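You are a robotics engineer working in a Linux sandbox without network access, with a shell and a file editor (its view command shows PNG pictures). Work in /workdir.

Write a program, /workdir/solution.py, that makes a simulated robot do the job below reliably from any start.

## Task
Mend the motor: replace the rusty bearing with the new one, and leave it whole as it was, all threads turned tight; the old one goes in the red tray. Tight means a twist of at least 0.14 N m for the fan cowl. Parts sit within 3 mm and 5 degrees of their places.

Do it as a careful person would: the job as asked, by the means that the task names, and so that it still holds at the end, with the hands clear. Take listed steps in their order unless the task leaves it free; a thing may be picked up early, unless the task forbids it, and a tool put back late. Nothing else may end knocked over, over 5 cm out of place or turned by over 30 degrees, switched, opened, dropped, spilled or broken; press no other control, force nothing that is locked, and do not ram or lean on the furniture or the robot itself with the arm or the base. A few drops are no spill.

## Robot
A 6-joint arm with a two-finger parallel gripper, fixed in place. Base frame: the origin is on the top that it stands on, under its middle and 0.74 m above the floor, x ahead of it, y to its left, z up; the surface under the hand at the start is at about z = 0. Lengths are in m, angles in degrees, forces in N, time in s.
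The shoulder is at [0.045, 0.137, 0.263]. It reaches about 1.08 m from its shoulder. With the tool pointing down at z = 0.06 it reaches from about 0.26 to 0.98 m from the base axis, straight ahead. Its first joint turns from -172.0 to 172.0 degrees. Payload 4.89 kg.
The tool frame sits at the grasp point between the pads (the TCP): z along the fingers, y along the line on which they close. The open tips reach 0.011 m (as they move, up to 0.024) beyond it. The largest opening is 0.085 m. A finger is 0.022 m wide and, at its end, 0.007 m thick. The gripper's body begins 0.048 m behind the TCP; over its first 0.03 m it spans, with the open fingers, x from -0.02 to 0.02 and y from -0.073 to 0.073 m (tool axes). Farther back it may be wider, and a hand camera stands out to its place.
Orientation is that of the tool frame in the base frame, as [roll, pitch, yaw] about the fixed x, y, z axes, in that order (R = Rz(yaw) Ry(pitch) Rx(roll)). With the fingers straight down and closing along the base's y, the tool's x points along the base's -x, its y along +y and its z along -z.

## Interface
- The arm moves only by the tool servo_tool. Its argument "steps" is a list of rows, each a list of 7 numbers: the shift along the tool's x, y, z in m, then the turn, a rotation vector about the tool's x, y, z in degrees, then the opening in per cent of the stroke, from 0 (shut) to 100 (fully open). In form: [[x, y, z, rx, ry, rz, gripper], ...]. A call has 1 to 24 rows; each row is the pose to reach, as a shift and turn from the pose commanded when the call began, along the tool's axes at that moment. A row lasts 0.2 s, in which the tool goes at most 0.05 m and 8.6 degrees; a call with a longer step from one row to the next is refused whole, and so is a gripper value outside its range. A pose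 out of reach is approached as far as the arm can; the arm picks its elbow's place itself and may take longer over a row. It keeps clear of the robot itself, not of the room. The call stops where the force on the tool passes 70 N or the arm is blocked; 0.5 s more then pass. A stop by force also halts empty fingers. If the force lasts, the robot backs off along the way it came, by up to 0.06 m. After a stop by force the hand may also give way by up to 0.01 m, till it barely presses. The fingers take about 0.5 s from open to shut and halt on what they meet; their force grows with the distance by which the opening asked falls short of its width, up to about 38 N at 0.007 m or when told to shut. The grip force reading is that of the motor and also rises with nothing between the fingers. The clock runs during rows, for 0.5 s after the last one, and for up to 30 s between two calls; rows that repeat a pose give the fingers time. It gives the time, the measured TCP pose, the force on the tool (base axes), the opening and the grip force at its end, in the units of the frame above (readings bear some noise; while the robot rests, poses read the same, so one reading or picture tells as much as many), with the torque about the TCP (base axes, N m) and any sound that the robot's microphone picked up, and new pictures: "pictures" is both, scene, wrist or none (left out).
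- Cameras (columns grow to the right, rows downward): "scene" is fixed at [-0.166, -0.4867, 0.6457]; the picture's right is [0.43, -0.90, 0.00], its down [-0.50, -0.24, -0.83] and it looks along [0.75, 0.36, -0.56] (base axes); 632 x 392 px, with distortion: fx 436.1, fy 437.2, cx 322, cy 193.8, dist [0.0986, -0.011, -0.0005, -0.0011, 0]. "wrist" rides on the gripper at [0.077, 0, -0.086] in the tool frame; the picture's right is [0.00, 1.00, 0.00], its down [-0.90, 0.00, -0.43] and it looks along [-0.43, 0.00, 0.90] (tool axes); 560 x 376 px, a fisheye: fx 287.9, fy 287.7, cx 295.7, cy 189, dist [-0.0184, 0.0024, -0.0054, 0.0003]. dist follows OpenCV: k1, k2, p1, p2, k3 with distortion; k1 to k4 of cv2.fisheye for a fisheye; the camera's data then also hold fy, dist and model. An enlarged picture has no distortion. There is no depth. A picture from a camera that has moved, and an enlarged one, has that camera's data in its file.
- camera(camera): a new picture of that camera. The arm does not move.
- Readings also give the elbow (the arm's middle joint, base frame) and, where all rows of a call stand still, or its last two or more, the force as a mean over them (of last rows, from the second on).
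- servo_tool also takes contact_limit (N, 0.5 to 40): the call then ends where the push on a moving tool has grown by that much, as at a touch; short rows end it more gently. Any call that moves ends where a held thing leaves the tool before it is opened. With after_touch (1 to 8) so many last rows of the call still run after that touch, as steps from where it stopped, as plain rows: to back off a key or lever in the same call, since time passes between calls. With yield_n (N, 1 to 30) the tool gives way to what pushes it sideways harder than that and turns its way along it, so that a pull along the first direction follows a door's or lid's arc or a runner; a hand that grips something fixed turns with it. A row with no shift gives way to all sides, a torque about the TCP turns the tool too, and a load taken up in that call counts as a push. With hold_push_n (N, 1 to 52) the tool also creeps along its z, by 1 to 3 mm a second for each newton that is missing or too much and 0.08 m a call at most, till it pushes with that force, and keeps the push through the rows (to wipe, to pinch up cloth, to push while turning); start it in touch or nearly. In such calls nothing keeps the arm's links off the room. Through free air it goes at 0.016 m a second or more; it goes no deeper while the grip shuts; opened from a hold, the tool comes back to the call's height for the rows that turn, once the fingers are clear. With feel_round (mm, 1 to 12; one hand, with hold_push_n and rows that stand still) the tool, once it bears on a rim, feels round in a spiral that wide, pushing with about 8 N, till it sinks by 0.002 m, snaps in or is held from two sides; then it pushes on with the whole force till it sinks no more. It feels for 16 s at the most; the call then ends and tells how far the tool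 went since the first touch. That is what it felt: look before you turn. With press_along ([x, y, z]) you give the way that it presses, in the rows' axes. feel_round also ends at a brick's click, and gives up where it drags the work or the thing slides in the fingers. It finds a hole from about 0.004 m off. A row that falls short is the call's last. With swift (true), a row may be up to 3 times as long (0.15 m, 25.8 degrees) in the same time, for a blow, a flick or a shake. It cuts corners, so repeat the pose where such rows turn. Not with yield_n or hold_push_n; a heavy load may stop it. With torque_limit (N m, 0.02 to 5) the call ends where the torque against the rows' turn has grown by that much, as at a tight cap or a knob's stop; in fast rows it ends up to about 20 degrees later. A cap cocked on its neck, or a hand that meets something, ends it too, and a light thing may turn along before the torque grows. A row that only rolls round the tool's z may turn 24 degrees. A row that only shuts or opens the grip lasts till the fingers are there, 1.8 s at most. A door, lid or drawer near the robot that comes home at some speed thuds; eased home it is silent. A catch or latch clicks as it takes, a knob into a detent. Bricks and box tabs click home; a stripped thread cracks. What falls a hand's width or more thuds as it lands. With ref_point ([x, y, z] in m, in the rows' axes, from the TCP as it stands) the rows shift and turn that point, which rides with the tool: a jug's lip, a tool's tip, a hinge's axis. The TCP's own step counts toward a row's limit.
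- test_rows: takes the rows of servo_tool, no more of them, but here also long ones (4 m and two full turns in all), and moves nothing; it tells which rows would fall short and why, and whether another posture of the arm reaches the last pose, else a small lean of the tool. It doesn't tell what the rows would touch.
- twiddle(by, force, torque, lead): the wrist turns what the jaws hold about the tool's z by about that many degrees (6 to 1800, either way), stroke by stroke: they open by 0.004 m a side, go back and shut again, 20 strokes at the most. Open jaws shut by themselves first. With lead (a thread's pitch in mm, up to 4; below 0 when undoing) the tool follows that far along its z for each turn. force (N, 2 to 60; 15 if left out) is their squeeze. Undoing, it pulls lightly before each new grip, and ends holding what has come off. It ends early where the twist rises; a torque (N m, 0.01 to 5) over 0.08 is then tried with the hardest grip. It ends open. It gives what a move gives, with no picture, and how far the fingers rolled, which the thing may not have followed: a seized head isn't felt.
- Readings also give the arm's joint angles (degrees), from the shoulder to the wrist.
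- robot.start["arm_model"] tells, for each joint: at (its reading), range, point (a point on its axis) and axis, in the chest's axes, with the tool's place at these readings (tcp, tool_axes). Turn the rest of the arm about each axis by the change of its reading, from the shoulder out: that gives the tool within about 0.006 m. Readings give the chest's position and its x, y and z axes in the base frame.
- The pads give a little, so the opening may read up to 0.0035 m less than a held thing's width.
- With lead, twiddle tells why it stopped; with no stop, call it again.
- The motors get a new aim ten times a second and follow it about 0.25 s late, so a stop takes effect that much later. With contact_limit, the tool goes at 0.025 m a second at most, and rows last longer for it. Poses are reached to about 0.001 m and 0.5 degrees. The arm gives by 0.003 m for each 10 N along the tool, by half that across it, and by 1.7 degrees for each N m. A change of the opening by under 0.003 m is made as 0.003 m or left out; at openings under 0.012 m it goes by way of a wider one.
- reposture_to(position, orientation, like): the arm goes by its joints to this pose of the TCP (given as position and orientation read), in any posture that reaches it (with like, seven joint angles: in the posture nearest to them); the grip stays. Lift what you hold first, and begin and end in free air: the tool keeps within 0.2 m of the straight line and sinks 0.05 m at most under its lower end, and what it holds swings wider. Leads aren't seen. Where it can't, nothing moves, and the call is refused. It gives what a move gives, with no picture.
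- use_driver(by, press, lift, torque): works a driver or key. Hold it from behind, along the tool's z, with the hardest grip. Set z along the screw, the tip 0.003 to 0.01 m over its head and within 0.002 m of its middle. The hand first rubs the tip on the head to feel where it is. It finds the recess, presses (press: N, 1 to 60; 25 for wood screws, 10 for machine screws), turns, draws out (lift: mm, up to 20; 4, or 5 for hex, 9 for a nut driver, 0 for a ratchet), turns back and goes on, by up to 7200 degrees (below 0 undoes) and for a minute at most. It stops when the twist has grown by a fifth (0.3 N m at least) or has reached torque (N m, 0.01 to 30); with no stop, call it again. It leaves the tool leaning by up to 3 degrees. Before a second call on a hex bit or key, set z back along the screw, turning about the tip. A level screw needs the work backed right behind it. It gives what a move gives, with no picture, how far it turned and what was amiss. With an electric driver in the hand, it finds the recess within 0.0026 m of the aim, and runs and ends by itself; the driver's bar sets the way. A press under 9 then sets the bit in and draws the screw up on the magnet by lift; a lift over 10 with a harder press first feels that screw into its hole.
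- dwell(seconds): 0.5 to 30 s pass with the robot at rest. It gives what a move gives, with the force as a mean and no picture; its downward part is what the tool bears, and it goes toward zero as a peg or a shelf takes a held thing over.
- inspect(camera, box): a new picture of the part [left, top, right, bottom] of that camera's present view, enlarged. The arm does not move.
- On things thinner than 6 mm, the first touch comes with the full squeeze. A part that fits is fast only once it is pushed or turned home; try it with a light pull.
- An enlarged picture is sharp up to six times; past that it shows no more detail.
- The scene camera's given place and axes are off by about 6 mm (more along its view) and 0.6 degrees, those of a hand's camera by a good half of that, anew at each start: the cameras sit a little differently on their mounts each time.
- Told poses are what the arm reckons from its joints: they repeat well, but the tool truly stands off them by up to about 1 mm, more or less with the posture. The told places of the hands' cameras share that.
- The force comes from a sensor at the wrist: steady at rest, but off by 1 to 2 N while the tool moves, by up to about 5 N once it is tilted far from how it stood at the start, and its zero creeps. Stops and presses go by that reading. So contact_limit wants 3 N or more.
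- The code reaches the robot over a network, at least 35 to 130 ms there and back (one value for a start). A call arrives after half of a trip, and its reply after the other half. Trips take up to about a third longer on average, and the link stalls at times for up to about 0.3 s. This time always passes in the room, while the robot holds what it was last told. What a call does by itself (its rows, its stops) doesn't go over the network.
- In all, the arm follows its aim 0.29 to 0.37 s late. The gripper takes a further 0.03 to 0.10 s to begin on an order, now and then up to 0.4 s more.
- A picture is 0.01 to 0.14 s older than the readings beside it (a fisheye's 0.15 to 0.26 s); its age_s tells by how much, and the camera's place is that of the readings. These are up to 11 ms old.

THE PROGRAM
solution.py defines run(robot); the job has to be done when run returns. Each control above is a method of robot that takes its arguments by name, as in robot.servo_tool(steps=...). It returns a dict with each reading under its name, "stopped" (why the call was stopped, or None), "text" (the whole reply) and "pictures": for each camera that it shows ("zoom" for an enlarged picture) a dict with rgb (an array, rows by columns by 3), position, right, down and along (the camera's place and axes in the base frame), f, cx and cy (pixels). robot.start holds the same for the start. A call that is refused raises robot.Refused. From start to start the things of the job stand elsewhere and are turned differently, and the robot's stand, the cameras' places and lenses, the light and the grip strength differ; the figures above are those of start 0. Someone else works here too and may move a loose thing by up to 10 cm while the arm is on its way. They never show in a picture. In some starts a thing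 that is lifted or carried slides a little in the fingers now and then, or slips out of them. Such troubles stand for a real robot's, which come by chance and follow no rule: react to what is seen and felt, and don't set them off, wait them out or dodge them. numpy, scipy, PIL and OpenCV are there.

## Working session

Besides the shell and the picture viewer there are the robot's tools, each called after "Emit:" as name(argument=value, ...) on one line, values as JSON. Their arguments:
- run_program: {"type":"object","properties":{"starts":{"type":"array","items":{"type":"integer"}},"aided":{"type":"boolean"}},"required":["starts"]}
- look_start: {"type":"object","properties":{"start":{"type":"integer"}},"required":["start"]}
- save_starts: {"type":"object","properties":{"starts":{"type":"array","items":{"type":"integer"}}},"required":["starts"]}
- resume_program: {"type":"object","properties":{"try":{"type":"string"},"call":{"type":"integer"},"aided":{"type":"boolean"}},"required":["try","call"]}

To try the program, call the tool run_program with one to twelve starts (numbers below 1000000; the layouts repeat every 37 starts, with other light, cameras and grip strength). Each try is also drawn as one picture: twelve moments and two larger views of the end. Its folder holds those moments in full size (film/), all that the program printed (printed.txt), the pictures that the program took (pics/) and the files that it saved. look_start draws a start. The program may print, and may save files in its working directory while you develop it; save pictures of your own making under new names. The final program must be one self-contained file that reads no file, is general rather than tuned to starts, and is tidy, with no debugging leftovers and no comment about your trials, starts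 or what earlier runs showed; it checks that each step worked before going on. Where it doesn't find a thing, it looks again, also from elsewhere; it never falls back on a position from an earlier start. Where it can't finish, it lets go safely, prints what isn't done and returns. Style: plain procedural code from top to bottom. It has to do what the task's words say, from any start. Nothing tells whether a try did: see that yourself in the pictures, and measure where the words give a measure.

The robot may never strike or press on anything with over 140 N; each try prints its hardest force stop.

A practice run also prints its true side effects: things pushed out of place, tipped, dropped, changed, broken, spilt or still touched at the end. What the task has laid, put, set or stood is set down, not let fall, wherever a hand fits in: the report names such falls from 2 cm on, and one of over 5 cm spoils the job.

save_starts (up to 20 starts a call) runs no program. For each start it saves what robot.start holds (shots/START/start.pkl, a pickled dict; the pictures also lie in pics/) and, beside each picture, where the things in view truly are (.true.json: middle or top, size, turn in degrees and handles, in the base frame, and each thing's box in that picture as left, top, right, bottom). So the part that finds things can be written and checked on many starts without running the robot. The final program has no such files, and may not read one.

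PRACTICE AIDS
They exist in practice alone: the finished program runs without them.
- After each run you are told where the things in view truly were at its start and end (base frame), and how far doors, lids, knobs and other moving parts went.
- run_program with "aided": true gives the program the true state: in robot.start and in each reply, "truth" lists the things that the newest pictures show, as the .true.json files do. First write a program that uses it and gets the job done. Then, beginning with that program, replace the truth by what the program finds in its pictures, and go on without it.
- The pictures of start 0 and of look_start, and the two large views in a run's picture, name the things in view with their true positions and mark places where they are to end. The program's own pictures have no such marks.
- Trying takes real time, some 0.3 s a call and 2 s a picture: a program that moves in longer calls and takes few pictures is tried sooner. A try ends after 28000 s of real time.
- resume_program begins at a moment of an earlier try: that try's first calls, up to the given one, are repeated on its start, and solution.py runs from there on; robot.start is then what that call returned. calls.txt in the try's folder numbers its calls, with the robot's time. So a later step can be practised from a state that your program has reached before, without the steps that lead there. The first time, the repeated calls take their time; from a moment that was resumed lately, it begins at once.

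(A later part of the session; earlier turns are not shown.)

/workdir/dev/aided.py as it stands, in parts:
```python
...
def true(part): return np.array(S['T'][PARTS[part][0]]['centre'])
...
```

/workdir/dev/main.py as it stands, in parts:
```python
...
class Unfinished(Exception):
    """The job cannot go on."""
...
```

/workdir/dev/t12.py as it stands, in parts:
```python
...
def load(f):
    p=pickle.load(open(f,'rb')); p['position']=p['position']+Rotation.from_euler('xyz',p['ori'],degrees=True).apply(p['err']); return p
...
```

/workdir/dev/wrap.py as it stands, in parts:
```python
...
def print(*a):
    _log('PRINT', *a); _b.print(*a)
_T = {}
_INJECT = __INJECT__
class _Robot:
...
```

Emit:
run_program(starts=[26,27,28,29,30,31])

```text
start 26: the program ran to its end; ended at 634 s after 290 calls; force stops 0; side effects: none; picture: runs/050_start26/film.png
truly, at the start (base frame, m): new bearing middle [0.358, -0.479, 0.008], turned 123.0 degrees; motor fan middle [0.216, -0.55, 0.129], turned 90.0 degrees; fan cowl middle [0.216, -0.55, 0.116], turned 90.0 degrees; red tray top [0.241, -0.79, 0.004], turned 90.0 degrees; white spares tray middle [0.358, -0.479, 0.007], turned 123.0 degrees; leaflet middle [-0.039, -0.677, 0.133], turned 111.0 degrees
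truly, at the end (base frame, m): motor fan middle [0.216, -0.55, 0.129], turned 90.0 degrees; fan cowl middle [0.216, -0.55, 0.116], turned -91.0 degrees; rusty bearing middle [0.24, -0.787, 0.008], turned 90.0 degrees; red tray top [0.241, -0.79, 0.004], turned 90.0 degrees; white spares tray middle [0.358, -0.479, 0.007], turned 123.0 degrees; leaflet middle [-0.039, -0.677, 0.133], turned 111.0 degrees; red tray middle [0.241, -0.79, 0.015], turned 90.0 degrees
The motor is mended and the rusty bearing lies in the red tray.

start 27: the program ran to its end; ended at 5 s after 4 calls; force stops 0; side effects: none; picture: runs/050_start27/film.png
truly, at the start (base frame, m): new bearing middle [0.3, -0.38, 0.008], turned 113.0 degrees; motor fan middle [0.265, -0.6, 0.129], turned 90.0 degrees; fan cowl middle [0.265, -0.6, 0.116], turned 90.0 degrees; red tray top [0.29, -0.84, 0.004], turned 90.0 degrees; leaflet middle [-0.015, -0.633, 0.133], turned 88.0 degrees
truly, at the end (base frame, m): new bearing middle [0.3, -0.38, 0.008], turned 113.0 degrees; motor fan middle [0.265, -0.6, 0.129], turned 90.0 degrees; fan cowl middle [0.265, -0.6, 0.116], turned 90.0 degrees; red tray top [0.29, -0.84, 0.004], turned 90.0 degrees; leaflet middle [-0.015, -0.633, 0.133], turned 88.0 degrees
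Stopped: the arm has run into something. Not done: park the fan cowl, park the fan, park the end shield, scrap the rusty bearing, refit the new bearing, refit the end shield, refit the fan, refit the fan cowl

start 28: the program ran to its end; ended at 630 s after 277 calls; force stops 0; side effects: none; picture: runs/050_start28/film.png
truly, at the start (base frame, m): new bearing middle [0.771, -0.209, 0.009], turned 30.0 degrees; motor fan middle [0.55, -0.115, 0.129], turned 0.0 degrees; fan cowl middle [0.55, -0.115, 0.116], turned 0.0 degrees; red tray top [0.31, -0.14, 0.004], turned 0.0 degrees; leaflet middle [0.418, 0.083, 0.133], turned -7.0 degrees; white spares tray middle [0.771, -0.209, 0.007], turned 30.0 degrees
truly, at the end (base frame, m): motor fan middle [0.55, -0.115, 0.129], turned 0.0 degrees; fan cowl middle [0.55, -0.115, 0.116], turned 2.0 degrees; rusty bearing middle [0.3, -0.151, 0.009], turned -9.0 degrees; red tray top [0.31, -0.14, 0.004], turned 0.0 degrees; leaflet middle [0.421, 0.084, 0.133], turned -7.0 degrees; red tray middle [0.31, -0.14, 0.015], turned 0.0 degrees; white spares tray middle [0.771, -0.209, 0.007], turned 30.0 degrees
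The motor is mended and the rusty bearing lies in the red tray.

start 29: the program ran to its end; ended at 678 s after 276 calls; force stops 0; side effects: none; picture: runs/050_start29/film.png
truly, at the start (base frame, m): new bearing middle [0.715, -0.289, 0.009], turned -25.0 degrees; motor fan middle [0.6, -0.165, 0.129], turned 0.0 degrees; fan cowl middle [0.6, -0.165, 0.116], turned 0.0 degrees; red tray top [0.36, -0.19, 0.004], turned 0.0 degrees; red tray middle [0.36, -0.19, 0.015], turned 0.0 degrees
truly, at the end (base frame, m): motor fan middle [0.6, -0.165, 0.129], turned 0.0 degrees; fan cowl middle [0.6, -0.165, 0.116], turned 2.0 degrees; rusty bearing middle [0.362, -0.19, 0.009], turned -2.0 degrees; red tray top [0.36, -0.19, 0.004], turned 0.0 degrees; leaflet middle [0.715, 0.009, 0.133], turned 3.0 degrees; white spares tray middle [0.715, -0.29, 0.007], turned -25.0 degrees; red tray middle [0.36, -0.19, 0.015], turned 0.0 degrees
The motor is mended and the rusty bearing lies in the red tray.

start 30: the program ran to its end; ended at 727 s after 283 calls; force stops 0; side effects: none; picture: runs/050_start30/film.png
truly, at the start (base frame, m): new bearing middle [0.774, -0.297, 0.009], turned -16.0 degrees; motor fan middle [0.6, -0.165, 0.129], turned 0.0 degrees; fan cowl middle [0.6, -0.165, 0.116], turned 0.0 degrees; red tray top [0.36, -0.19, 0.004], turned 0.0 degrees; leaflet middle [0.608, 0.085, 0.133], turned -18.0 degrees
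truly, at the end (base frame, m): motor fan middle [0.6, -0.165, 0.129], turned 0.0 degrees; fan cowl middle [0.6, -0.165, 0.116], turned 3.0 degrees; rusty bearing middle [0.359, -0.189, 0.009], turned -1.0 degrees; red tray top [0.36, -0.19, 0.004], turned 0.0 degrees; leaflet middle [0.608, 0.085, 0.133], turned -18.0 degrees; white spares tray middle [0.774, -0.297, 0.007], turned -16.0 degrees; red tray middle [0.36, -0.19, 0.015], turned 0.0 degrees
The motor is mended and the rusty bearing lies in the red tray.

start 31: the program ran to its end; ended at 720 s after 310 calls; force stops 0; side effects: none; picture: runs/050_start31/film.png
truly, at the start (base frame, m): new bearing middle [0.674, -0.17, 0.009], turned 33.0 degrees; motor fan middle [0.5, -0.215, 0.129], turned 0.0 degrees; fan cowl middle [0.5, -0.215, 0.116], turned 0.0 degrees; red tray top [0.26, -0.24, 0.004], turned 0.0 degrees; white spares tray middle [0.674, -0.17, 0.007], turned 33.0 degrees; leaflet middle [0.613, 0.062, 0.133], turned -8.0 degrees; red tray middle [0.26, -0.24, 0.015], turned 0.0 degrees
truly, at the end (base frame, m): motor fan middle [0.5, -0.215, 0.129], turned -12.0 degrees; fan cowl middle [0.5, -0.215, 0.116], turned 3.0 degrees; rusty bearing middle [0.261, -0.25, 0.009], turned -79.0 degrees; red tray top [0.26, -0.24, 0.004], turned 0.0 degrees; white spares tray middle [0.674, -0.17, 0.007], turned 33.0 degrees; leaflet middle [0.613, 0.062, 0.133], turned -8.0 degrees; red tray middle [0.26, -0.24, 0.015], turned 0.0 degrees
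end shield: it slipped out of the fingers
The motor is mended and the rusty bearing lies in the red tray.
```

View /workdir/runs/050_start27/film.png

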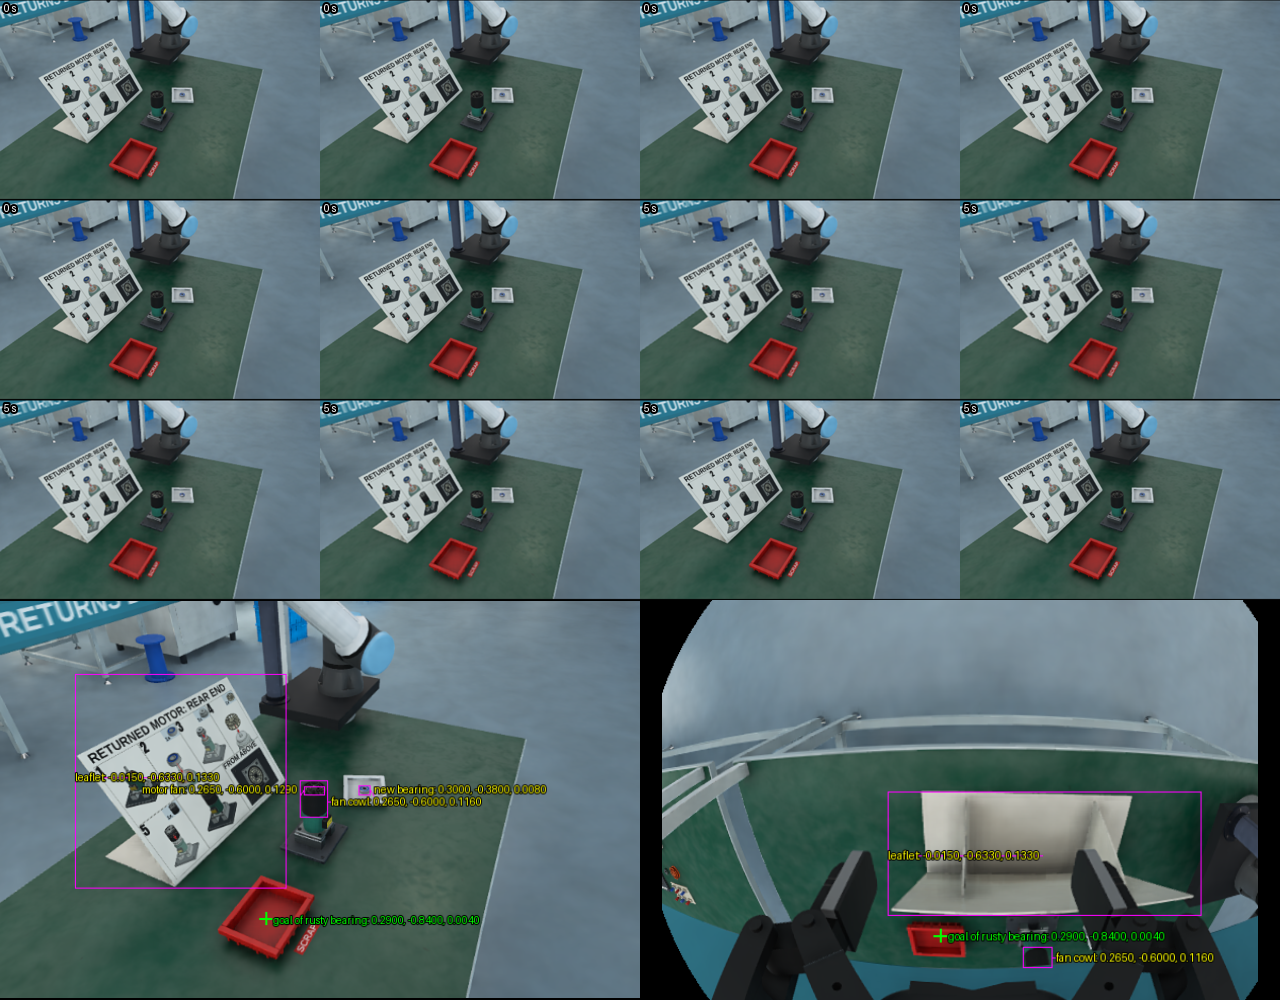

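```bash
cd /workdir; cat runs/050_start27/calls.txt; ls runs/050_start27 runs/050_start27/*/; cat runs/050_start27/printed.txt
```

```text
1 0.1 s camera
2 2.5 s servo_tool
3 3.9 s servo_tool
4 5.2 s servo_tool
runs/050_start27:
calls.txt
film
film.png
pics
printed.txt
solution.py

runs/050_start27/film/:
00_0s.png
01_0s.png
02_0s.png
03_0s.png
04_0s.png
05_0s.png
06_5s.png
07_5s.png
08_5s.png
09_5s.png
10_5s.png
11_5s.png

runs/050_start27/pics/:
000_scene.json
000_scene.png
000_wrist.json
000_wrist.png
001_scene.json
001_scene.png
Stopped: the arm has run into something. Not done: park the fan cowl, park the fan, park the end shield, scrap the rusty bearing, refit the new bearing, refit the end shield, refit the fan, refit the fan cowl
```

Emit:
save_starts(starts=[27,64,101])

```text
shots/27: start.pkl, pics/000_scene.true.json, pics/000_wrist.true.json
shots/64: start.pkl, pics/000_scene.true.json, pics/000_wrist.true.json
shots/101: start.pkl, pics/000_scene.true.json, pics/000_wrist.true.json
```

```bash
cd /workdir; cat dev/sign.py | head -60; python - <<'E'
import pickle,glob,numpy as np
for k in (27,64,101,4,41,78,7,44,15,16):
    try: s=pickle.load(open(f'/workdir/shots/{k}/start.pkl','rb'))
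    except Exception as e: print(k,'none'); continue
    print(k,s['position'],s['orientation'],s['joint angles'],s['elbow'])
E
ls shots | tr '\n' ' '
```

```text
import pickle, json, numpy as np, cv2
from lib import project
from PIL import Image
tiles=[]
for i in (5,6,12,13,14,15):
    s=pickle.load(open(f'../shots/{i}/start.pkl','rb')); pic=s['pictures']['scene']
    d={x['name']:x for x in json.load(open(f'../shots/{i}/pics/000_scene.true.json'))['things']}
    m=np.array(d['fan cowl']['centre'][:2]); a=np.radians(d['fan cowl']['yaw']); B=np.array([[np.cos(a),-np.sin(a)],[np.sin(a),np.cos(a)]])
    res=0.003
    xs=np.arange(-0.9,1.0,res); zs=np.arange(0.8,-0.1,-res)
    X,Z=np.meshgrid(xs,zs)
    xy=np.stack([X,np.full_like(X,0.40)],-1)@B.T+m
    P=np.concatenate([xy,Z[...,None]],-1).reshape(-1,3)
    uv=project(pic,P).astype(np.float32)
    dd=P-pic['position']; bad=(dd@pic['along'])<0.6*np.linalg.norm(dd,axis=1)
    uv[bad]=-5
    uv=uv.reshape(*X.shape,2)
    o=cv2.remap(pic['rgb'],uv[...,0],uv[...,1],cv2.INTER_LINEAR)
    o=np.clip(o*1.3,0,255).astype(np.uint8)
    for g in np.arange(-1,1.01,0.1):
        c=(255,255,0) if abs(g)<1e-6 else (120,120,120)
        r=int(round((0.8-g)/res)); cv2.line(o,(0,r),(o.shape[1],r),c,1)
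        r=int(round((g+0.9)/res)); cv2.line(o,(r,0),(r,o.shape[0]),c,1)
    cv2.putText(o,f'{i}',(5,15),0,0.5,(255,255,255))
    tiles.append(o)
Image.fromarray(np.vstack([np.hstack(tiles[:2]),np.hstack(tiles[2:4]),np.hstack(tiles[4:])])).save('../pics/m.png')
27 [-0.2367, -0.7379, 0.4295] [-179.8, 0.0, 179.8] [-121.7, 46.6, 0.0, 26.1, 72.9, 89.9, -121.4] [-0.0962, -0.267, 0.555]
64 [0.4759, -0.2768, 0.3762] [-180.0, 0.0, -180.0] [-49.2, -0.6, 0.0, 100.8, 100.2, 90.0, -49.2] [0.0619, 0.0079, 0.688]
101 [-0.1307, -0.764, 0.4286] [180.0, 0.1, 179.9] [-113.9, 44.5, 0.0, 29.9, 74.5, 89.9, -113.7] [-0.054, -0.2759, 0.566]
4 [0.2732, -0.3962, 0.3348] [180.0, 0.0, -180.0] [-79.1, -6.5, 0.0, 112.6, 106.0, 90.0, -79.1] [0.0581, 0.0478, 0.6849]
41 [0.4355, -0.165, 0.3506] [180.0, 0.0, 180.0] [-42.8, -12.9, 0.0, 115.4, 102.4, 90.0, -42.7] [-0.0048, 0.0701, 0.6768]
78 none
7 [0.0615, -0.4341, 0.4007] [-180.0, 0.0, -179.9] [-107.8, -10.4, 0.0, 106.0, 95.6, 90.0, -107.8] [0.09, 0.0709, 0.6809]
44 [0.0627, -0.55, 0.3882] [180.0, 0.0, -179.9] [-103.8, 6.1, 0.0, 92.0, 98.1, 90.0, -103.9] [0.056, -0.0461, 0.686]
15 [0.4241, -0.2902, 0.3846] [-180.0, -0.1, -180.0] [-55.3, -5.6, 0.0, 104.3, 98.7, 90.1, -55.3] [0.042, 0.0381, 0.6859]
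16 [0.5673, -0.1687, 0.3561] [-180.0, 0.0, 180.0] [-32.9, 4.8, 0.0, 98.2, 103.0, 90.0, -32.9] [0.0939, -0.0139, 0.6871]
0 1 10 101 11 12 13 14 15 16 17 18 19 2 27 3 37 38 39 4 40 41 42 43 44 45 46 47 48 49 5 50 51 52 53 54 55 56 6 64 7 8 9 
```

View /workdir/shots/27/pics/000_wrist.png

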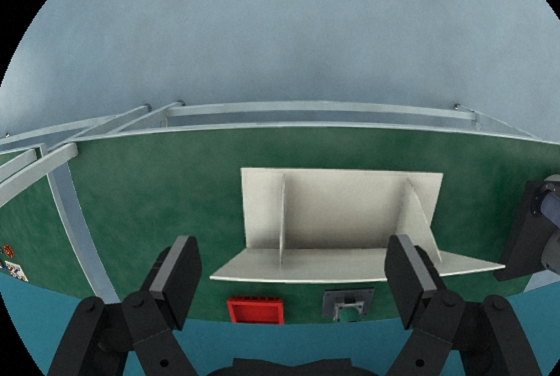

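View /workdir/shots/27/pics/000_scene.png

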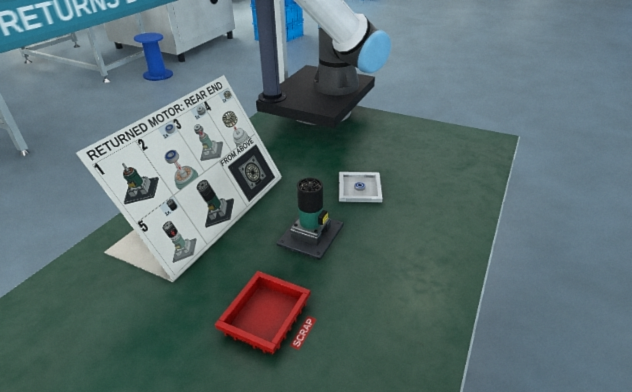

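```bash
cd /workdir; cat dev/main.py dev/wrap.py | sed "s/__INJECT__/0/" > solution.py; cat >> solution.py <<'E'

def spare_leaflet():
    raise Unfinished("approach test over")
E
python -m py_compile solution.py
```

```text
(no output)
```

Emit:
run_program(starts=[27,101], aided=true)

```text
start 27: the program ran to its end; ended at 5 s after 4 calls; force stops 0; side effects: none; picture: runs/052_start27/film.png
truly, at the start (base frame, m): new bearing middle [0.3, -0.38, 0.008], turned 113.0 degrees; motor fan middle [0.265, -0.6, 0.129], turned 90.0 degrees; fan cowl middle [0.265, -0.6, 0.116], turned 90.0 degrees; red tray top [0.29, -0.84, 0.004], turned 90.0 degrees; leaflet middle [-0.015, -0.633, 0.133], turned 88.0 degrees
truly, at the end (base frame, m): new bearing middle [0.3, -0.38, 0.008], turned 113.0 degrees; motor fan middle [0.265, -0.6, 0.129], turned 90.0 degrees; fan cowl middle [0.265, -0.6, 0.116], turned 90.0 degrees; red tray top [0.29, -0.84, 0.004], turned 90.0 degrees
Stopped: the arm has run into something. Not done: park the fan cowl, park the fan, park the end shield, scrap the rusty bearing, refit the new bearing, refit the end shield, refit the fan, refit the fan cowl

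start 101: the program ran to its end; ended at 48 s after 17 calls; force stops 0; side effects: none; picture: runs/052_start101/film.png
truly, at the start (base frame, m): new bearing middle [0.3, -0.38, 0.008], turned 113.0 degrees; motor fan middle [0.265, -0.6, 0.129], turned 90.0 degrees; fan cowl middle [0.265, -0.6, 0.116], turned 90.0 degrees; red tray top [0.29, -0.84, 0.004], turned 90.0 degrees; leaflet middle [-0.014, -0.633, 0.133], turned 88.0 degrees
truly, at the end (base frame, m): new bearing middle [0.3, -0.38, 0.008], turned 113.0 degrees; motor fan middle [0.265, -0.6, 0.129], turned 90.0 degrees; fan cowl middle [0.265, -0.6, 0.116], turned 90.0 degrees; red tray top [0.29, -0.84, 0.004], turned 90.0 degrees; white spares tray middle [0.3, -0.38, 0.007], turned 113.0 degrees; leaflet middle [-0.014, -0.633, 0.133], turned 88.0 degrees; red tray middle [0.29, -0.84, 0.015], turned 90.0 degrees
Stopped: approach test over. Not done: park the fan cowl, park the fan, park the end shield, scrap the rusty bearing, refit the new bearing, refit the end shield, refit the fan, refit the fan cowl
```

Emit:
save_starts(starts=[138,175,212,249,286,323,63,100,137,174,211,248,189,226,263,300,192,229,266,303])

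```text
shots/138: start.pkl, pics/000_scene.true.json, pics/000_wrist.true.json
shots/175: start.pkl, pics/000_scene.true.json, pics/000_wrist.true.json
shots/212: start.pkl, pics/000_scene.true.json, pics/000_wrist.true.json
shots/249: start.pkl, pics/000_scene.true.json, pics/000_wrist.true.json
shots/286: start.pkl, pics/000_scene.true.json, pics/000_wrist.true.json
shots/323: start.pkl, pics/000_scene.true.json, pics/000_wrist.true.json
shots/63: start.pkl, pics/000_scene.true.json, pics/000_wrist.true.json
shots/100: start.pkl, pics/000_scene.true.json, pics/000_wrist.true.json
shots/137: start.pkl, pics/000_scene.true.json, pics/000_wrist.true.json
shots/174: start.pkl, pics/000_scene.true.json, pics/000_wrist.true.json
shots/211: start.pkl, pics/000_scene.true.json, pics/000_wrist.true.json
shots/248: start.pkl, pics/000_scene.true.json, pics/000_wrist.true.json
shots/189: start.pkl, pics/000_scene.true.json, pics/000_wrist.true.json
shots/226: start.pkl, pics/000_scene.true.json, pics/000_wrist.true.json
shots/263: start.pkl, pics/000_scene.true.json, pics/000_wrist.true.json
shots/300: start.pkl, pics/000_scene.true.json, pics/000_wrist.true.json
shots/192: start.pkl, pics/000_scene.true.json, pics/000_wrist.true.json
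shots/229: start.pkl, pics/000_scene.true.json, pics/000_wrist.true.json
shots/266: start.pkl, pics/000_scene.true.json, pics/000_wrist.true.json
shots/303: start.pkl, pics/000_scene.true.json, pics/000_wrist.true.json
```

```bash
cd /workdir; cp dev/main.py solution.py; cut -c1-420 runs/052_start27/log.txt; cut -c1-260 runs/052_start101/log.txt | head -24; cat > dev/t22.py <<'E'
import pickle,glob,json,numpy as np,re
rows=[]
mot={}
for d in glob.glob('shots/*'):
    k=int(d.split('/')[1])
    for f in glob.glob(d+'/pics/*true.json'):
        for x in json.load(open(f))['things']:
            if x['name']=='fan cowl': mot[k%37]=(np.array(x['centre'][:2]),x['yaw'])
for d in glob.glob('shots/*'):
    k=int(d.split('/')[1]); s=pickle.load(open(d+'/start.pkl','rb'))
    m,a=mot[k%37]; a=np.radians(a); along=np.array([np.cos(a),np.sin(a)]); front=np.array([along[1],-along[0]])
    p=np.array(s['position']); o=p[:2]-m
    rows.append((round(np.degrees(a)),k%37,k,p,round(o@along,3),round(-o@front,3),s['joint angles'][0],s['joint angles'][1],round(np.linalg.norm(p[:2]-[0.06,0]),3),s['elbow'],m))
for r in sorted(rows,key=lambda r:r[:3]): print(*r)
E
python dev/t22.py
```

```text
1 find_motor camera
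      true new bearing [0.3, -0.38, 0.008] tilt 0
      true motor fan [0.265, -0.6, 0.129] tilt 0
      true fan cowl [0.265, -0.6, 0.116] tilt 0
      true leaflet [-0.015, -0.633, 0.133] tilt 0
2 find_motor>approach t=2.7 p=[-0.2625, -0.7406, 0.4398] o=[-179.1, -0.4, -180.0] F=[0.2, 0.0, -0.2] Mz=-0.02 w=0.0852 j6=-123.1 j1=-123.2 j2=51.2 the forearm leant on something, up to 81 N | hardest press of base, trunk or arm so far: 81 N | stops so far: 1 | stopped in row 4: the arm was blocked (forearm on something outside); the commanded pose is now the measured one
3 let_go_safely>relax t=4.0 p=[-0.2634, -0.7405, 0.4386] o=[-179.1, -0.4, -180.0] F=[-0.3, 0.1, -0.7] Mz=0.0 w=0.0852 j6=-123.2 j1=-123.2 j2=50.9 the forearm leant on something, up to 70 N | hardest press of base, trunk or arm so far: 81 N | stops so far: 1
4 let_go_safely>relax>open_to t=5.3 p=[-0.2634, -0.7405, 0.4386] o=[-179.1, -0.4, -180.0] F=[0.0, 0.1, -0.5] Mz=0.01 w=0.0852 j6=-123.2 j1=-123.2 j2=50.9 hardest press of base, trunk or arm so far: 81 N | stops so far: 1
PRINT Stopped: the arm has run into something. Not done: park the fan cowl, park the fan, park the end shield, scrap the rusty bearing, refit the new bearing, refit the end shield, refit the fan, refit the fan cowl
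motor [ 0.27  -0.595] err [0. 0. 0.]
1 find_motor camera
      true new bearing [0.3, -0.38, 0.008] tilt 0
      true motor fan [0.265, -0.6, 0.129] tilt 0
      true fan cowl [0.265, -0.6, 0.116] tilt 0
      true leaflet [-0.014, -0.633, 0.133] tilt 0
2 find_motor>approach t=2.0 p=[-0.1311, -0.764, 0.4285] o=[180.0, 0.1, 179.9] F=[0.1, -0.2, -0.1] Mz=0.01 w=0.085 j6=-113.8 j1=-113.9 j2=44.5 
3 find_motor>approach t=19.9 p=[0.2546, -0.6048, 0.36] o=[180.0, 0.1, 179.9] F=[-0.1, -0.1, 0.1] Mz=0.0 w=0.085 j6=-84.3 j1=-84.4 j2=18.4 
      true red tray [0.29, -0.84, 0.015] tilt 0
      true white spares tray [0.3, -0.38, 0.007] tilt 0
4 find_motor>go_over t=25.0 p=[0.255, -0.6053, 0.3256] o=[-179.9, 0.1, 7.2] F=[0.5, -0.3, 0.0] Mz=0.0 w=0.085 j6=88.6 j1=-84.3 j2=19.5 
5 find_motor>go_over t=27.0 p=[0.2548, -0.6054, 0.3198] o=[-179.8, 0.1, -24.0] F=[0.3, 0.0, 0.0] Mz=0.01 w=0.085 j6=119.8 j1=-84.3 j2=19.8 
6 look_at>look_at>close_up inspect
      true rear end shield [0.265, -0.6, 0.108] tilt 0
      face fan cowl [ 0.2682 -0.5999  0.1447] share 0.77 tilt 1.1 OK
7 find_motor>calibrate>go_over t=28.5 p=[0.2678, -0.6003, 0.3198] o=[-179.8, 0.1, -23.0] F=[-0.1, 0.0, -0.2] Mz=0.01 w=0.085 j6=119.9 j1=-83.1 j2=19.7 
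8 find_motor>calibrate>go_over t=34.0 p=[0.2678, -0.6, 0.2097] o=[-179.8, 0.1, -23.0] F=[0.3, -0.3, 0.0] Mz=0.01 w=0.085 j6=120.0 j1=-83.1 j2=25.3 
9 look_at>look_at>close_up inspect
      face fan cowl [ 0.2677 -0.5996  0.1445] share 0.86 tilt 0.7 OK
10 calibrate>go_over>rise t=35.5 p=[0.2678, -0.6, 0.2098] o=[-179.8, 0.1, -23.0] F=[0.3, -0.3, -0.1] Mz=0.01 w=0.085 j6=120.0 j1=-83.1 j2=25.3 
11 find_motor>calibrate>go_over t=39.8 p=[0.2678, -0.5997, 0.2092] o=[-180.0, 0.2, 96.8] F=[0.0, -0.3, -0.3] Mz=0.02 w=0.085 j6=0.1 j1=-83.1 j2=25.1 
12 look_at>look_at>close_up inspect
      face fan cowl [ 0.2638 -0.5979  0.1451] share 0.87 tilt 0.8 OK
13 find_motor>calibrate>go_over t=44.1 p=[0.2678, -0.5997, 0.2092] o=[-179.9, 0.0, -142.9] F=[0.1, 0.1, -0.3] Mz=0.01 w=0.085 j6=-120.2 j1=-83.1 j2=25.2 
14 look_at>look_at>close_up inspect
-180 11 11 [ 0.2946 -0.3995  0.3266] 0.255 0.115 -76.4 -4.0 0.463 [0.06, 0.0312, 0.6872] [ 0.55  -0.285]
-180 11 48 [ 0.2549 -0.4991  0.3716] 0.295 0.214 -83.1 4.5 0.536 [0.0711, -0.0321, 0.6869] [ 0.55  -0.285]
-180 15 15 [ 0.4241 -0.2902  0.3846] 0.126 0.005 -55.3 -5.6 0.466 [0.042, 0.0381, 0.6859] [ 0.55  -0.285]
-180 15 52 [ 0.1491 -0.4361  0.4225] 0.401 0.151 -96.0 -9.1 0.445 [0.0741, 0.0661, 0.6831] [ 0.55  -0.285]
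-180 16 16 [ 0.5673 -0.1687  0.3561] -0.017 -0.116 -32.9 4.8 0.535 [0.0939, -0.0139, 0.6871] [ 0.55  -0.285]
-180 16 53 [ 0.344  -0.3515  0.3307] 0.206 0.066 -68.3 -5.9 0.452 [0.0499, 0.043, 0.6859] [ 0.55  -0.285]
-45 6 6 [ 0.2519 -0.4374  0.349 ] -0.063 -0.066 -82.6 -2.9 0.478 [0.0641, 0.0221, 0.687] [ 0.343 -0.435]
-45 6 43 [ 0.244  -0.5814  0.3274] 0.034 -0.174 -85.2 15.9 0.61 [0.0771, -0.116, 0.672] [ 0.343 -0.435]
-45 14 14 [ 0.1457 -0.5719  0.4111] 0.007 -0.186 -94.9 9.7 0.578 [0.061, -0.0719, 0.6821] [ 0.272 -0.435]
-45 14 51 [-0.2275 -0.7418  0.4272] -0.136 -0.57 -120.9 46.8 0.796 [-0.0931, -0.2689, 0.554] [ 0.272 -0.435]
-45 18 18 [ 0.4829 -0.159   0.4169] -0.096 0.294 -37.9 -8.1 0.452 [0.0169, 0.0421, 0.684] [ 0.343 -0.435]
-45 18 55 [ 0.3583 -0.2965  0.3191] -0.087 0.109 -63.5 -10.1 0.421 [0.0331, 0.0701, 0.6811] [ 0.343 -0.435]
0 0 0 [0.3503 0.1671 0.3751] -0.2 0.332 6.4 -25.6 0.335 [-0.1239, -0.0128, 0.6461] [ 0.55  -0.165]
0 0 37 [ 0.2951 -0.4517  0.3525] -0.255 -0.287 -77.7 1.4 0.509 [0.0692, -0.0089, 0.688] [ 0.55  -0.165]
0 1 1 [ 0.4376 -0.3683  0.3323] -0.112 -0.153 -59.0 4.7 0.527 [0.084, -0.026, 0.6869] [ 0.55  -0.215]
0 1 38 [0.4949 0.0782 0.3802] -0.055 0.293 -7.5 -8.9 0.442 [-0.0038, 0.016, 0.6832] [ 0.55  -0.215]
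0 2 2 [ 0.4766 -0.3219  0.3437] -0.073 -0.207 -52.4 4.1 0.526 [0.0841, -0.0201, 0.6868] [ 0.55  -0.115]
0 2 39 [ 0.591  -0.1124  0.4259] 0.041 0.003 -26.2 4.7 0.543 [0.0939, -0.0091, 0.6871] [ 0.55  -0.115]
0 3 3 [ 0.62   -0.1853  0.3498] 0.17 0.03 -31.5 12.5 0.59 [0.1419, -0.042, 0.678] [ 0.45  -0.215]
0 3 40 [0.5112 0.0868 0.4087] 0.061 0.302 -6.1 -6.9 0.459 [0.0101, 0.0119, 0.685] [ 0.45  -0.215]
0 5 5 [0.5322 0.4472 0.3528] 0.032 0.662 31.5 20.7 0.65 [0.1838, 0.084, 0.6611] [ 0.5   -0.215]
0 5 42 [0.5317 0.4474 0.3527] 0.032 0.662 31.6 20.7 0.65 [0.1841, 0.0851, 0.661] [ 0.5   -0.215]
0 8 8 [ 0.4044 -0.1732  0.3532] -0.046 0.042 -47.0 -16.9 0.385 [-0.019, 0.0951, 0.6701] [ 0.45  -0.215]
0 8 45 [0.5906 0.0252 0.4246] 0.141 0.24 -11.9 3.0 0.531 [0.083, 0.002, 0.6871] [ 0.45  -0.215]
0 9 9 [ 0.5472 -0.0144  0.3794] -0.053 0.151 -17.7 -2.4 0.487 [0.045, 0.012, 0.688] [ 0.6   -0.165]
0 9 46 [0.4768 0.1337 0.4003] -0.123 0.299 0.0 -10.0 0.438 [-0.014, 0.0071, 0.6822] [ 0.6   -0.165]
0 10 10 [0.4346 0.1902 0.3376] -0.165 0.355 8.2 -10.9 0.42 [-0.0211, -0.005, 0.6799] [ 0.6   -0.165]
0 10 47 [0.3482 0.1718 0.3885] -0.252 0.337 7.3 -25.8 0.336 [-0.124, -0.0171, 0.6458] [ 0.6   -0.165]
0 12 12 [ 0.4721 -0.0962  0.3594] -0.078 0.019 -31.6 -11.2 0.423 [-0.007, 0.0489, 0.68] [ 0.55  -0.115]
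0 12 49 [0.5476 0.207  0.3457] -0.002 0.322 8.4 4.5 0.53 [0.092, 0.0118, 0.6869] [ 0.55  -0.115]
0 13 13 [ 0.2723 -0.4479  0.3794] -0.228 -0.233 -80.3 -1.2 0.496 [0.0649, 0.01, 0.6881] [ 0.5   -0.215]
0 13 50 [ 0.2716 -0.5143  0.3497] -0.228 -0.299 -81.6 8.0 0.556 [0.076, -0.057, 0.684] [ 0.5   -0.215]
0 17 17 [ 0.2368 -0.4219  0.3813] -0.313 -0.257 -84.3 -6.7 0.457 [0.0619, 0.0498, 0.6847] [ 0.55  -0.165]
0 17 54 [ 0.4502 -0.2397  0.4052] -0.1 -0.075 -48.6 -7.1 0.458 [0.031, 0.0441, 0.6848] [ 0.55  -0.165]
0 19 19 [ 0.5683 -0.1933  0.3369] -0.032 -0.128 -35.1 6.8 0.544 [0.1049, -0.023, 0.6849] [ 0.6   -0.065]
0 19 56 [ 0.5109 -0.3785  0.3788] -0.089 -0.314 -53.2 11.6 0.589 [0.1169, -0.0638, 0.679] [ 0.6   -0.065]
90 4 4 [ 0.2732 -0.3962  0.3348] 0.205 -0.007 -79.1 -6.5 0.45 [0.0581, 0.0478, 0.6849] [ 0.266 -0.601]
90 4 41 [ 0.4355 -0.165   0.3506] 0.436 -0.169 -42.8 -12.9 0.41 [-0.0048, 0.0701, 0.6768] [ 0.266 -0.601]
90 4 189 [ 0.4186 -0.2194  0.3862] 0.382 -0.153 -49.9 -12.2 0.42 [0.0079, 0.0731, 0.6781] [ 0.266 -0.601]
90 4 226 [ 0.437  -0.3867  0.3808] 0.214 -0.171 -60.1 4.9 0.54 [0.084, -0.0279, 0.6861] [ 0.266 -0.601]
90 4 263 [ 0.2426 -0.5688  0.3761] 0.032 0.023 -85.2 12.9 0.597 [0.0751, -0.094, 0.6771] [ 0.266 -0.601]
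90 4 300 [-0.0917 -0.7693  0.4291] -0.168 0.358 -111.1 43.7 0.784 [-0.039, -0.2762, 0.5698] [ 0.266 -0.601]
90 7 7 [ 0.0615 -0.4341  0.4007] 0.166 0.104 -107.8 -10.4 0.434 [0.09, 0.0709, 0.6809] [ 0.165 -0.6  ]
90 7 44 [ 0.0627 -0.55    0.3882] 0.05 0.102 -103.8 6.1 0.55 [0.056, -0.0461, 0.686] [ 0.165 -0.6  ]
90 7 192 [ 0.325  -0.3876  0.3644] 0.212 -0.16 -72.3 -4.5 0.47 [0.0559, 0.034, 0.687] [ 0.165 -0.6  ]
90 7 229 [ 0.3695 -0.2323  0.3863] 0.368 -0.204 -57.2 -17.5 0.387 [-0.0031, 0.1109, 0.6681] [ 0.165 -0.6  ]
90 7 266 [ 0.3719 -0.2764  0.3857] 0.324 -0.207 -60.3 -12.8 0.417 [0.019, 0.085, 0.6771] [ 0.165 -0.6  ]
90 7 303 [-0.1221 -0.7661  0.2991] -0.166 0.287 -113.1 42.2 0.787 [-0.046, -0.2661, 0.578] [ 0.165 -0.6  ]
90 26 63 [-0.1046 -0.7685  0.3465] -0.218 0.321 -112.0 41.7 0.786 [-0.039, -0.2647, 0.58] [ 0.216 -0.55 ]
90 26 100 [ 0.4844 -0.2911  0.3696] 0.259 -0.268 -49.6 1.6 0.515 [0.073, -0.005, 0.6879] [ 0.216 -0.55 ]
90 26 137 [-0.012  -0.5935  0.3784] -0.044 0.228 -109.9 12.9 0.598 [0.0351, -0.0918, 0.6771] [ 0.216 -0.55 ]
90 26 174 [0.6155 0.0395 0.3463] 0.59 -0.4 -9.8 8.1 0.557 [0.1199, -0.0041, 0.6839] [ 0.216 -0.55 ]
90 26 211 [ 0.3079 -0.4045  0.3461] 0.146 -0.092 -75.0 -3.3 0.474 [0.061, 0.026, 0.687] [ 0.216 -0.55 ]
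90 26 248 [ 0.4614 -0.1897  0.3544] 0.36 -0.245 -42.9 -8.0 0.444 [0.0219, 0.0449, 0.6839] [ 0.216 -0.55 ]
90 27 27 [-0.2367 -0.7379  0.4295] -0.138 0.502 -121.7 46.6 0.795 [-0.0962, -0.267, 0.555] [ 0.265 -0.6  ]
90 27 64 [ 0.4759 -0.2768  0.3762] 0.323 -0.211 -49.2 -0.6 0.5 [0.0619, 0.0079, 0.688] [ 0.265 -0.6  ]
90 27 101 [-0.1307 -0.764   0.4286] -0.164 0.396 -113.9 44.5 0.787 [-0.054, -0.2759, 0.566] [ 0.265 -0.6  ]
90 27 138 [ 0.4831 -0.2684  0.4131] 0.332 -0.218 -47.9 -1.0 0.501 [0.0601, 0.0099, 0.6881] [ 0.265 -0.6  ]
90 27 175 [ 0.4592 -0.1832  0.4268] 0.417 -0.194 -42.4 -9.9 0.439 [0.0109, 0.054, 0.6819] [ 0.265 -0.6  ]
90 27 212 [ 0.3018 -0.3986  0.3606] 0.201 -0.037 -75.5 -5.0 0.466 [0.0571, 0.0371, 0.6859] [ 0.265 -0.6  ]
90 27 249 [ 0.4373 -0.3225  0.3664] 0.277 -0.172 -56.2 -0.8 0.496 [0.0621, 0.0092, 0.688] [ 0.265 -0.6  ]
90 27 286 [ 0.0585 -0.5332  0.4156] 0.067 0.207 -104.7 3.4 0.533 [0.0599, -0.0259, 0.687] [ 0.265 -0.6  ]
90 27 323 [ 0.3539 -0.3391  0.3196] 0.261 -0.089 -66.5 -5.9 0.449 [0.049, 0.043, 0.6859] [ 0.265 -0.6  ]
```

```bash
cd /workdir/dev; cat > t23.py <<'E'
import pickle, json, numpy as np, cv2, glob
from main import project
from PIL import Image
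# scene cameras of all saved starts, in the bench frame
mot={}
for d in glob.glob('../shots/*'):
    k=int(d.split('/')[-1])
    for f in glob.glob(d+'/pics/*true.json'):
        for x in json.load(open(f))['things']:
            if x['name']=='fan cowl': mot[k%37]=(np.array(x['centre'][:2]),x['yaw'])
ims=[]
for k in (27,101,138,63,5,42,12,13,14,51,15,0):
    s=pickle.load(open(f'../shots/{k}/start.pkl','rb')); pic=s['pictures']['scene']
    print(k,np.round(pic['position'],3),mot[k%37])
    im=cv2.resize(pic['rgb'],(480,300)); cv2.putText(im,str(k),(5,290),0,0.7,(255,255,0),2); ims.append(im)
Image.fromarray(np.vstack([np.hstack(ims[i:i+3]) for i in range(0,12,3)])).save('../pics/m.png')
s=pickle.load(open(f'../shots/27/start.pkl','rb')); print(s['arm_model'])
E
python t23.py
```

```text
27 [ 0.615 -1.271  0.671] (array([ 0.265, -0.6  ]), 90.0)
101 [ 0.675 -0.167  0.786] (array([ 0.265, -0.6  ]), 90.0)
138 [ 0.622 -1.376  1.068] (array([ 0.265, -0.6  ]), 90.0)
63 [ 1.091 -0.974  1.011] (array([ 0.216, -0.55 ]), 90.0)
5 [ 1.279 -0.826  0.941] (array([ 0.5  , -0.215]), 0.0)
42 [ 0.978 -0.596  0.861] (array([ 0.5  , -0.215]), 0.0)
12 [-0.074 -1.015  0.857] (array([ 0.55 , -0.115]), 0.0)
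13 [ 1.088 -0.895  0.95 ] (array([ 0.5  , -0.215]), 0.0)
14 [ 0.189 -1.496  0.852] (array([ 0.272, -0.435]), -45.0)
51 [ 0.325 -1.378  1.13 ] (array([ 0.272, -0.435]), -45.0)
15 [1.268 0.271 0.968] (array([ 0.55 , -0.285]), -180.0)
0 [-0.166 -0.487  0.646] (array([ 0.55 , -0.165]), 0.0)
{'at': [-121.66, 46.64, 0.0, 26.07, 72.87, 89.87, -121.4], 'range': [[-170.0, 170.0], [-95.0, 112.0], [0.0, 0.0], [2.0, 164.0], [-66.0, 273.0], [-170.0, 170.0], [-175.0, 175.0]], 'point': [[0.06, 0.0, 0.0], [0.1775, -0.0724, 0.0], [0.1775, -0.0724, 0.0], [-0.0962, -0.2667, 0.2918], [-0.2927, -0.5853, 0.4084], [-0.1846, -0.6519, 0.4084], [-0.237, -0.7374, 0.3086]], 'axis': [[0.0, 0.0, 1.0], [0.8512, -0.5249, 0.0], [0.0, 0.0, 0.0], [0.8512, -0.5249, 0.0], [-0.8512, 0.5249, 0.0], [0.5249, 0.8512, -0.0029], [0.0004, -0.0036, -1.0]], 'slides': [False, False, False, False, False, False, False], 'tcp': [-0.237, -0.7379, 0.1666], 'tool_axes': [[-1.0, 0.0045, -0.0004], [0.0045, 1.0, -0.0036], [0.0004, -0.0036, -1.0]]}
```

View /workdir/pics/m.png

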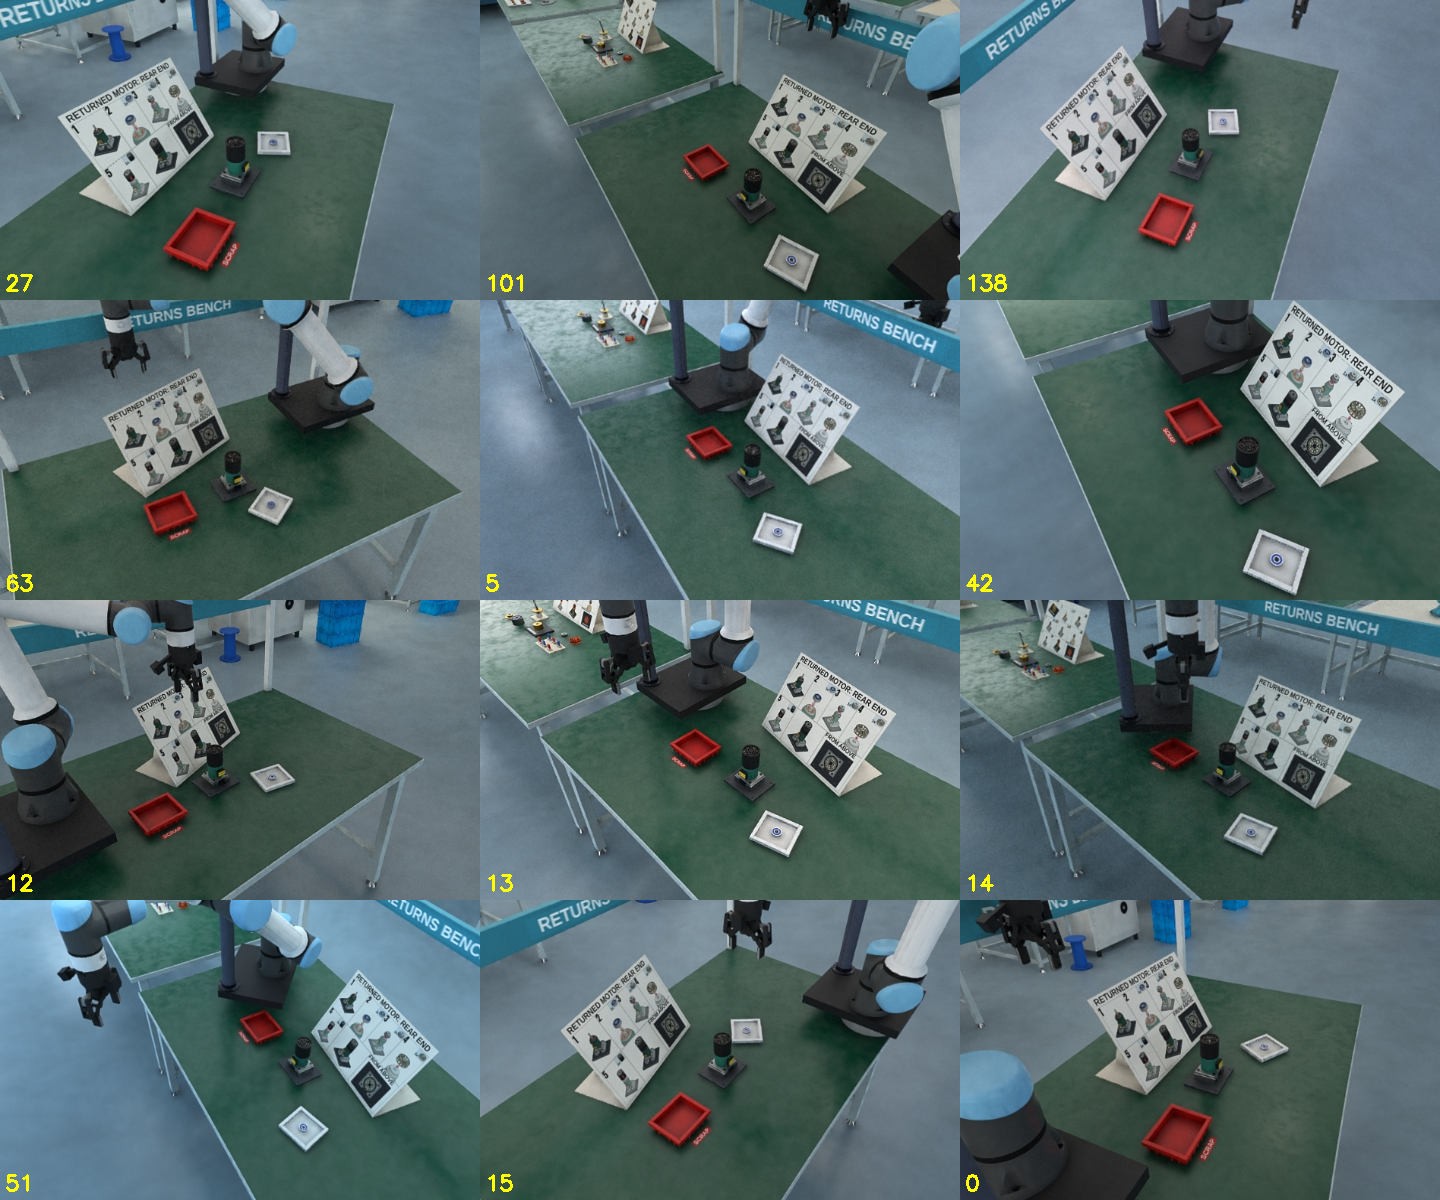

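Emit:
save_starts(starts=[1000,1001,1002,1003,1004,1005,1006,1007,1008,1009,1010,1011,1012,1013,1014,1015,1016,1017,1018,1019])

```text
shots/1000: start.pkl, pics/000_scene.true.json, pics/000_wrist.true.json
shots/1001: start.pkl, pics/000_scene.true.json, pics/000_wrist.true.json
shots/1002: start.pkl, pics/000_scene.true.json, pics/000_wrist.true.json
shots/1003: start.pkl, pics/000_scene.true.json, pics/000_wrist.true.json
shots/1004: start.pkl, pics/000_scene.true.json, pics/000_wrist.true.json
shots/1005: start.pkl, pics/000_scene.true.json, pics/000_wrist.true.json
shots/1006: start.pkl, pics/000_scene.true.json, pics/000_wrist.true.json
shots/1007: start.pkl, pics/000_scene.true.json, pics/000_wrist.true.json
shots/1008: start.pkl, pics/000_scene.true.json, pics/000_wrist.true.json
shots/1009: start.pkl, pics/000_scene.true.json, pics/000_wrist.true.json
shots/1010: start.pkl, pics/000_scene.true.json, pics/000_wrist.true.json
shots/1011: start.pkl, pics/000_scene.true.json, pics/000_wrist.true.json
shots/1012: start.pkl, pics/000_scene.true.json, pics/000_wrist.true.json
shots/1013: start.pkl, pics/000_scene.true.json, pics/000_wrist.true.json
shots/1014: start.pkl, pics/000_scene.true.json, pics/000_wrist.true.json
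shots/1015: start.pkl, pics/000_scene.true.json, pics/000_wrist.true.json
shots/1016: start.pkl, pics/000_scene.true.json, pics/000_wrist.true.json
shots/1017: start.pkl, pics/000_scene.true.json, pics/000_wrist.true.json
shots/1018: start.pkl, pics/000_scene.true.json, pics/000_wrist.true.json
shots/1019: start.pkl, pics/000_scene.true.json, pics/000_wrist.true.json
```

Emit:
save_starts(starts=[1020,1021,1022,1023,1024,1025,1026,1027,1028,1029,1030,1036,1037,1038,1039,1040,1041,1042,1043,1044])

```text
shots/1020: start.pkl, pics/000_scene.true.json, pics/000_wrist.true.json
shots/1021: start.pkl, pics/000_scene.true.json, pics/000_wrist.true.json
shots/1022: start.pkl, pics/000_scene.true.json, pics/000_wrist.true.json
shots/1023: start.pkl, pics/000_scene.true.json, pics/000_wrist.true.json
shots/1024: start.pkl, pics/000_scene.true.json, pics/000_wrist.true.json
shots/1025: start.pkl, pics/000_scene.true.json, pics/000_wrist.true.json
shots/1026: start.pkl, pics/000_scene.true.json, pics/000_wrist.true.json
shots/1027: start.pkl, pics/000_scene.true.json, pics/000_wrist.true.json
shots/1028: start.pkl, pics/000_scene.true.json, pics/000_wrist.true.json
shots/1029: start.pkl, pics/000_scene.true.json, pics/000_wrist.true.json
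shots/1030: start.pkl, pics/000_scene.true.json, pics/000_wrist.true.json
shots/1036: start.pkl, pics/000_scene.true.json, pics/000_wrist.true.json
shots/1037: start.pkl, pics/000_scene.true.json, pics/000_wrist.true.json
shots/1038: start.pkl, pics/000_scene.true.json, pics/000_wrist.true.json
shots/1039: start.pkl, pics/000_scene.true.json, pics/000_wrist.true.json
shots/1040: start.pkl, pics/000_scene.true.json, pics/000_wrist.true.json
shots/1041: start.pkl, pics/000_scene.true.json, pics/000_wrist.true.json
shots/1042: start.pkl, pics/000_scene.true.json, pics/000_wrist.true.json
shots/1043: start.pkl, pics/000_scene.true.json, pics/000_wrist.true.json
shots/1044: start.pkl, pics/000_scene.true.json, pics/000_wrist.true.json
```

Emit:
save_starts(starts=[1045,1046,1047,1048,1049,1050,1051,1052,1053,1054,1055,1056,1057,1058,1059,1060,1061,1062,1063,1064])

```text
shots/1045: start.pkl, pics/000_scene.true.json, pics/000_wrist.true.json
shots/1046: start.pkl, pics/000_scene.true.json, pics/000_wrist.true.json
shots/1047: start.pkl, pics/000_scene.true.json, pics/000_wrist.true.json
shots/1048: start.pkl, pics/000_scene.true.json, pics/000_wrist.true.json
shots/1049: start.pkl, pics/000_scene.true.json, pics/000_wrist.true.json
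shots/1050: start.pkl, pics/000_scene.true.json, pics/000_wrist.true.json
shots/1051: start.pkl, pics/000_scene.true.json, pics/000_wrist.true.json
shots/1052: start.pkl, pics/000_scene.true.json, pics/000_wrist.true.json
shots/1053: start.pkl, pics/000_scene.true.json, pics/000_wrist.true.json
shots/1054: start.pkl, pics/000_scene.true.json, pics/000_wrist.true.json
shots/1055: start.pkl, pics/000_scene.true.json, pics/000_wrist.true.json
shots/1056: start.pkl, pics/000_scene.true.json, pics/000_wrist.true.json
shots/1057: start.pkl, pics/000_scene.true.json, pics/000_wrist.true.json
shots/1058: start.pkl, pics/000_scene.true.json, pics/000_wrist.true.json
shots/1059: start.pkl, pics/000_scene.true.json, pics/000_wrist.true.json
shots/1060: start.pkl, pics/000_scene.true.json, pics/000_wrist.true.json
shots/1061: start.pkl, pics/000_scene.true.json, pics/000_wrist.true.json
shots/1062: start.pkl, pics/000_scene.true.json, pics/000_wrist.true.json
shots/1063: start.pkl, pics/000_scene.true.json, pics/000_wrist.true.json
shots/1064: start.pkl, pics/000_scene.true.json, pics/000_wrist.true.json
```

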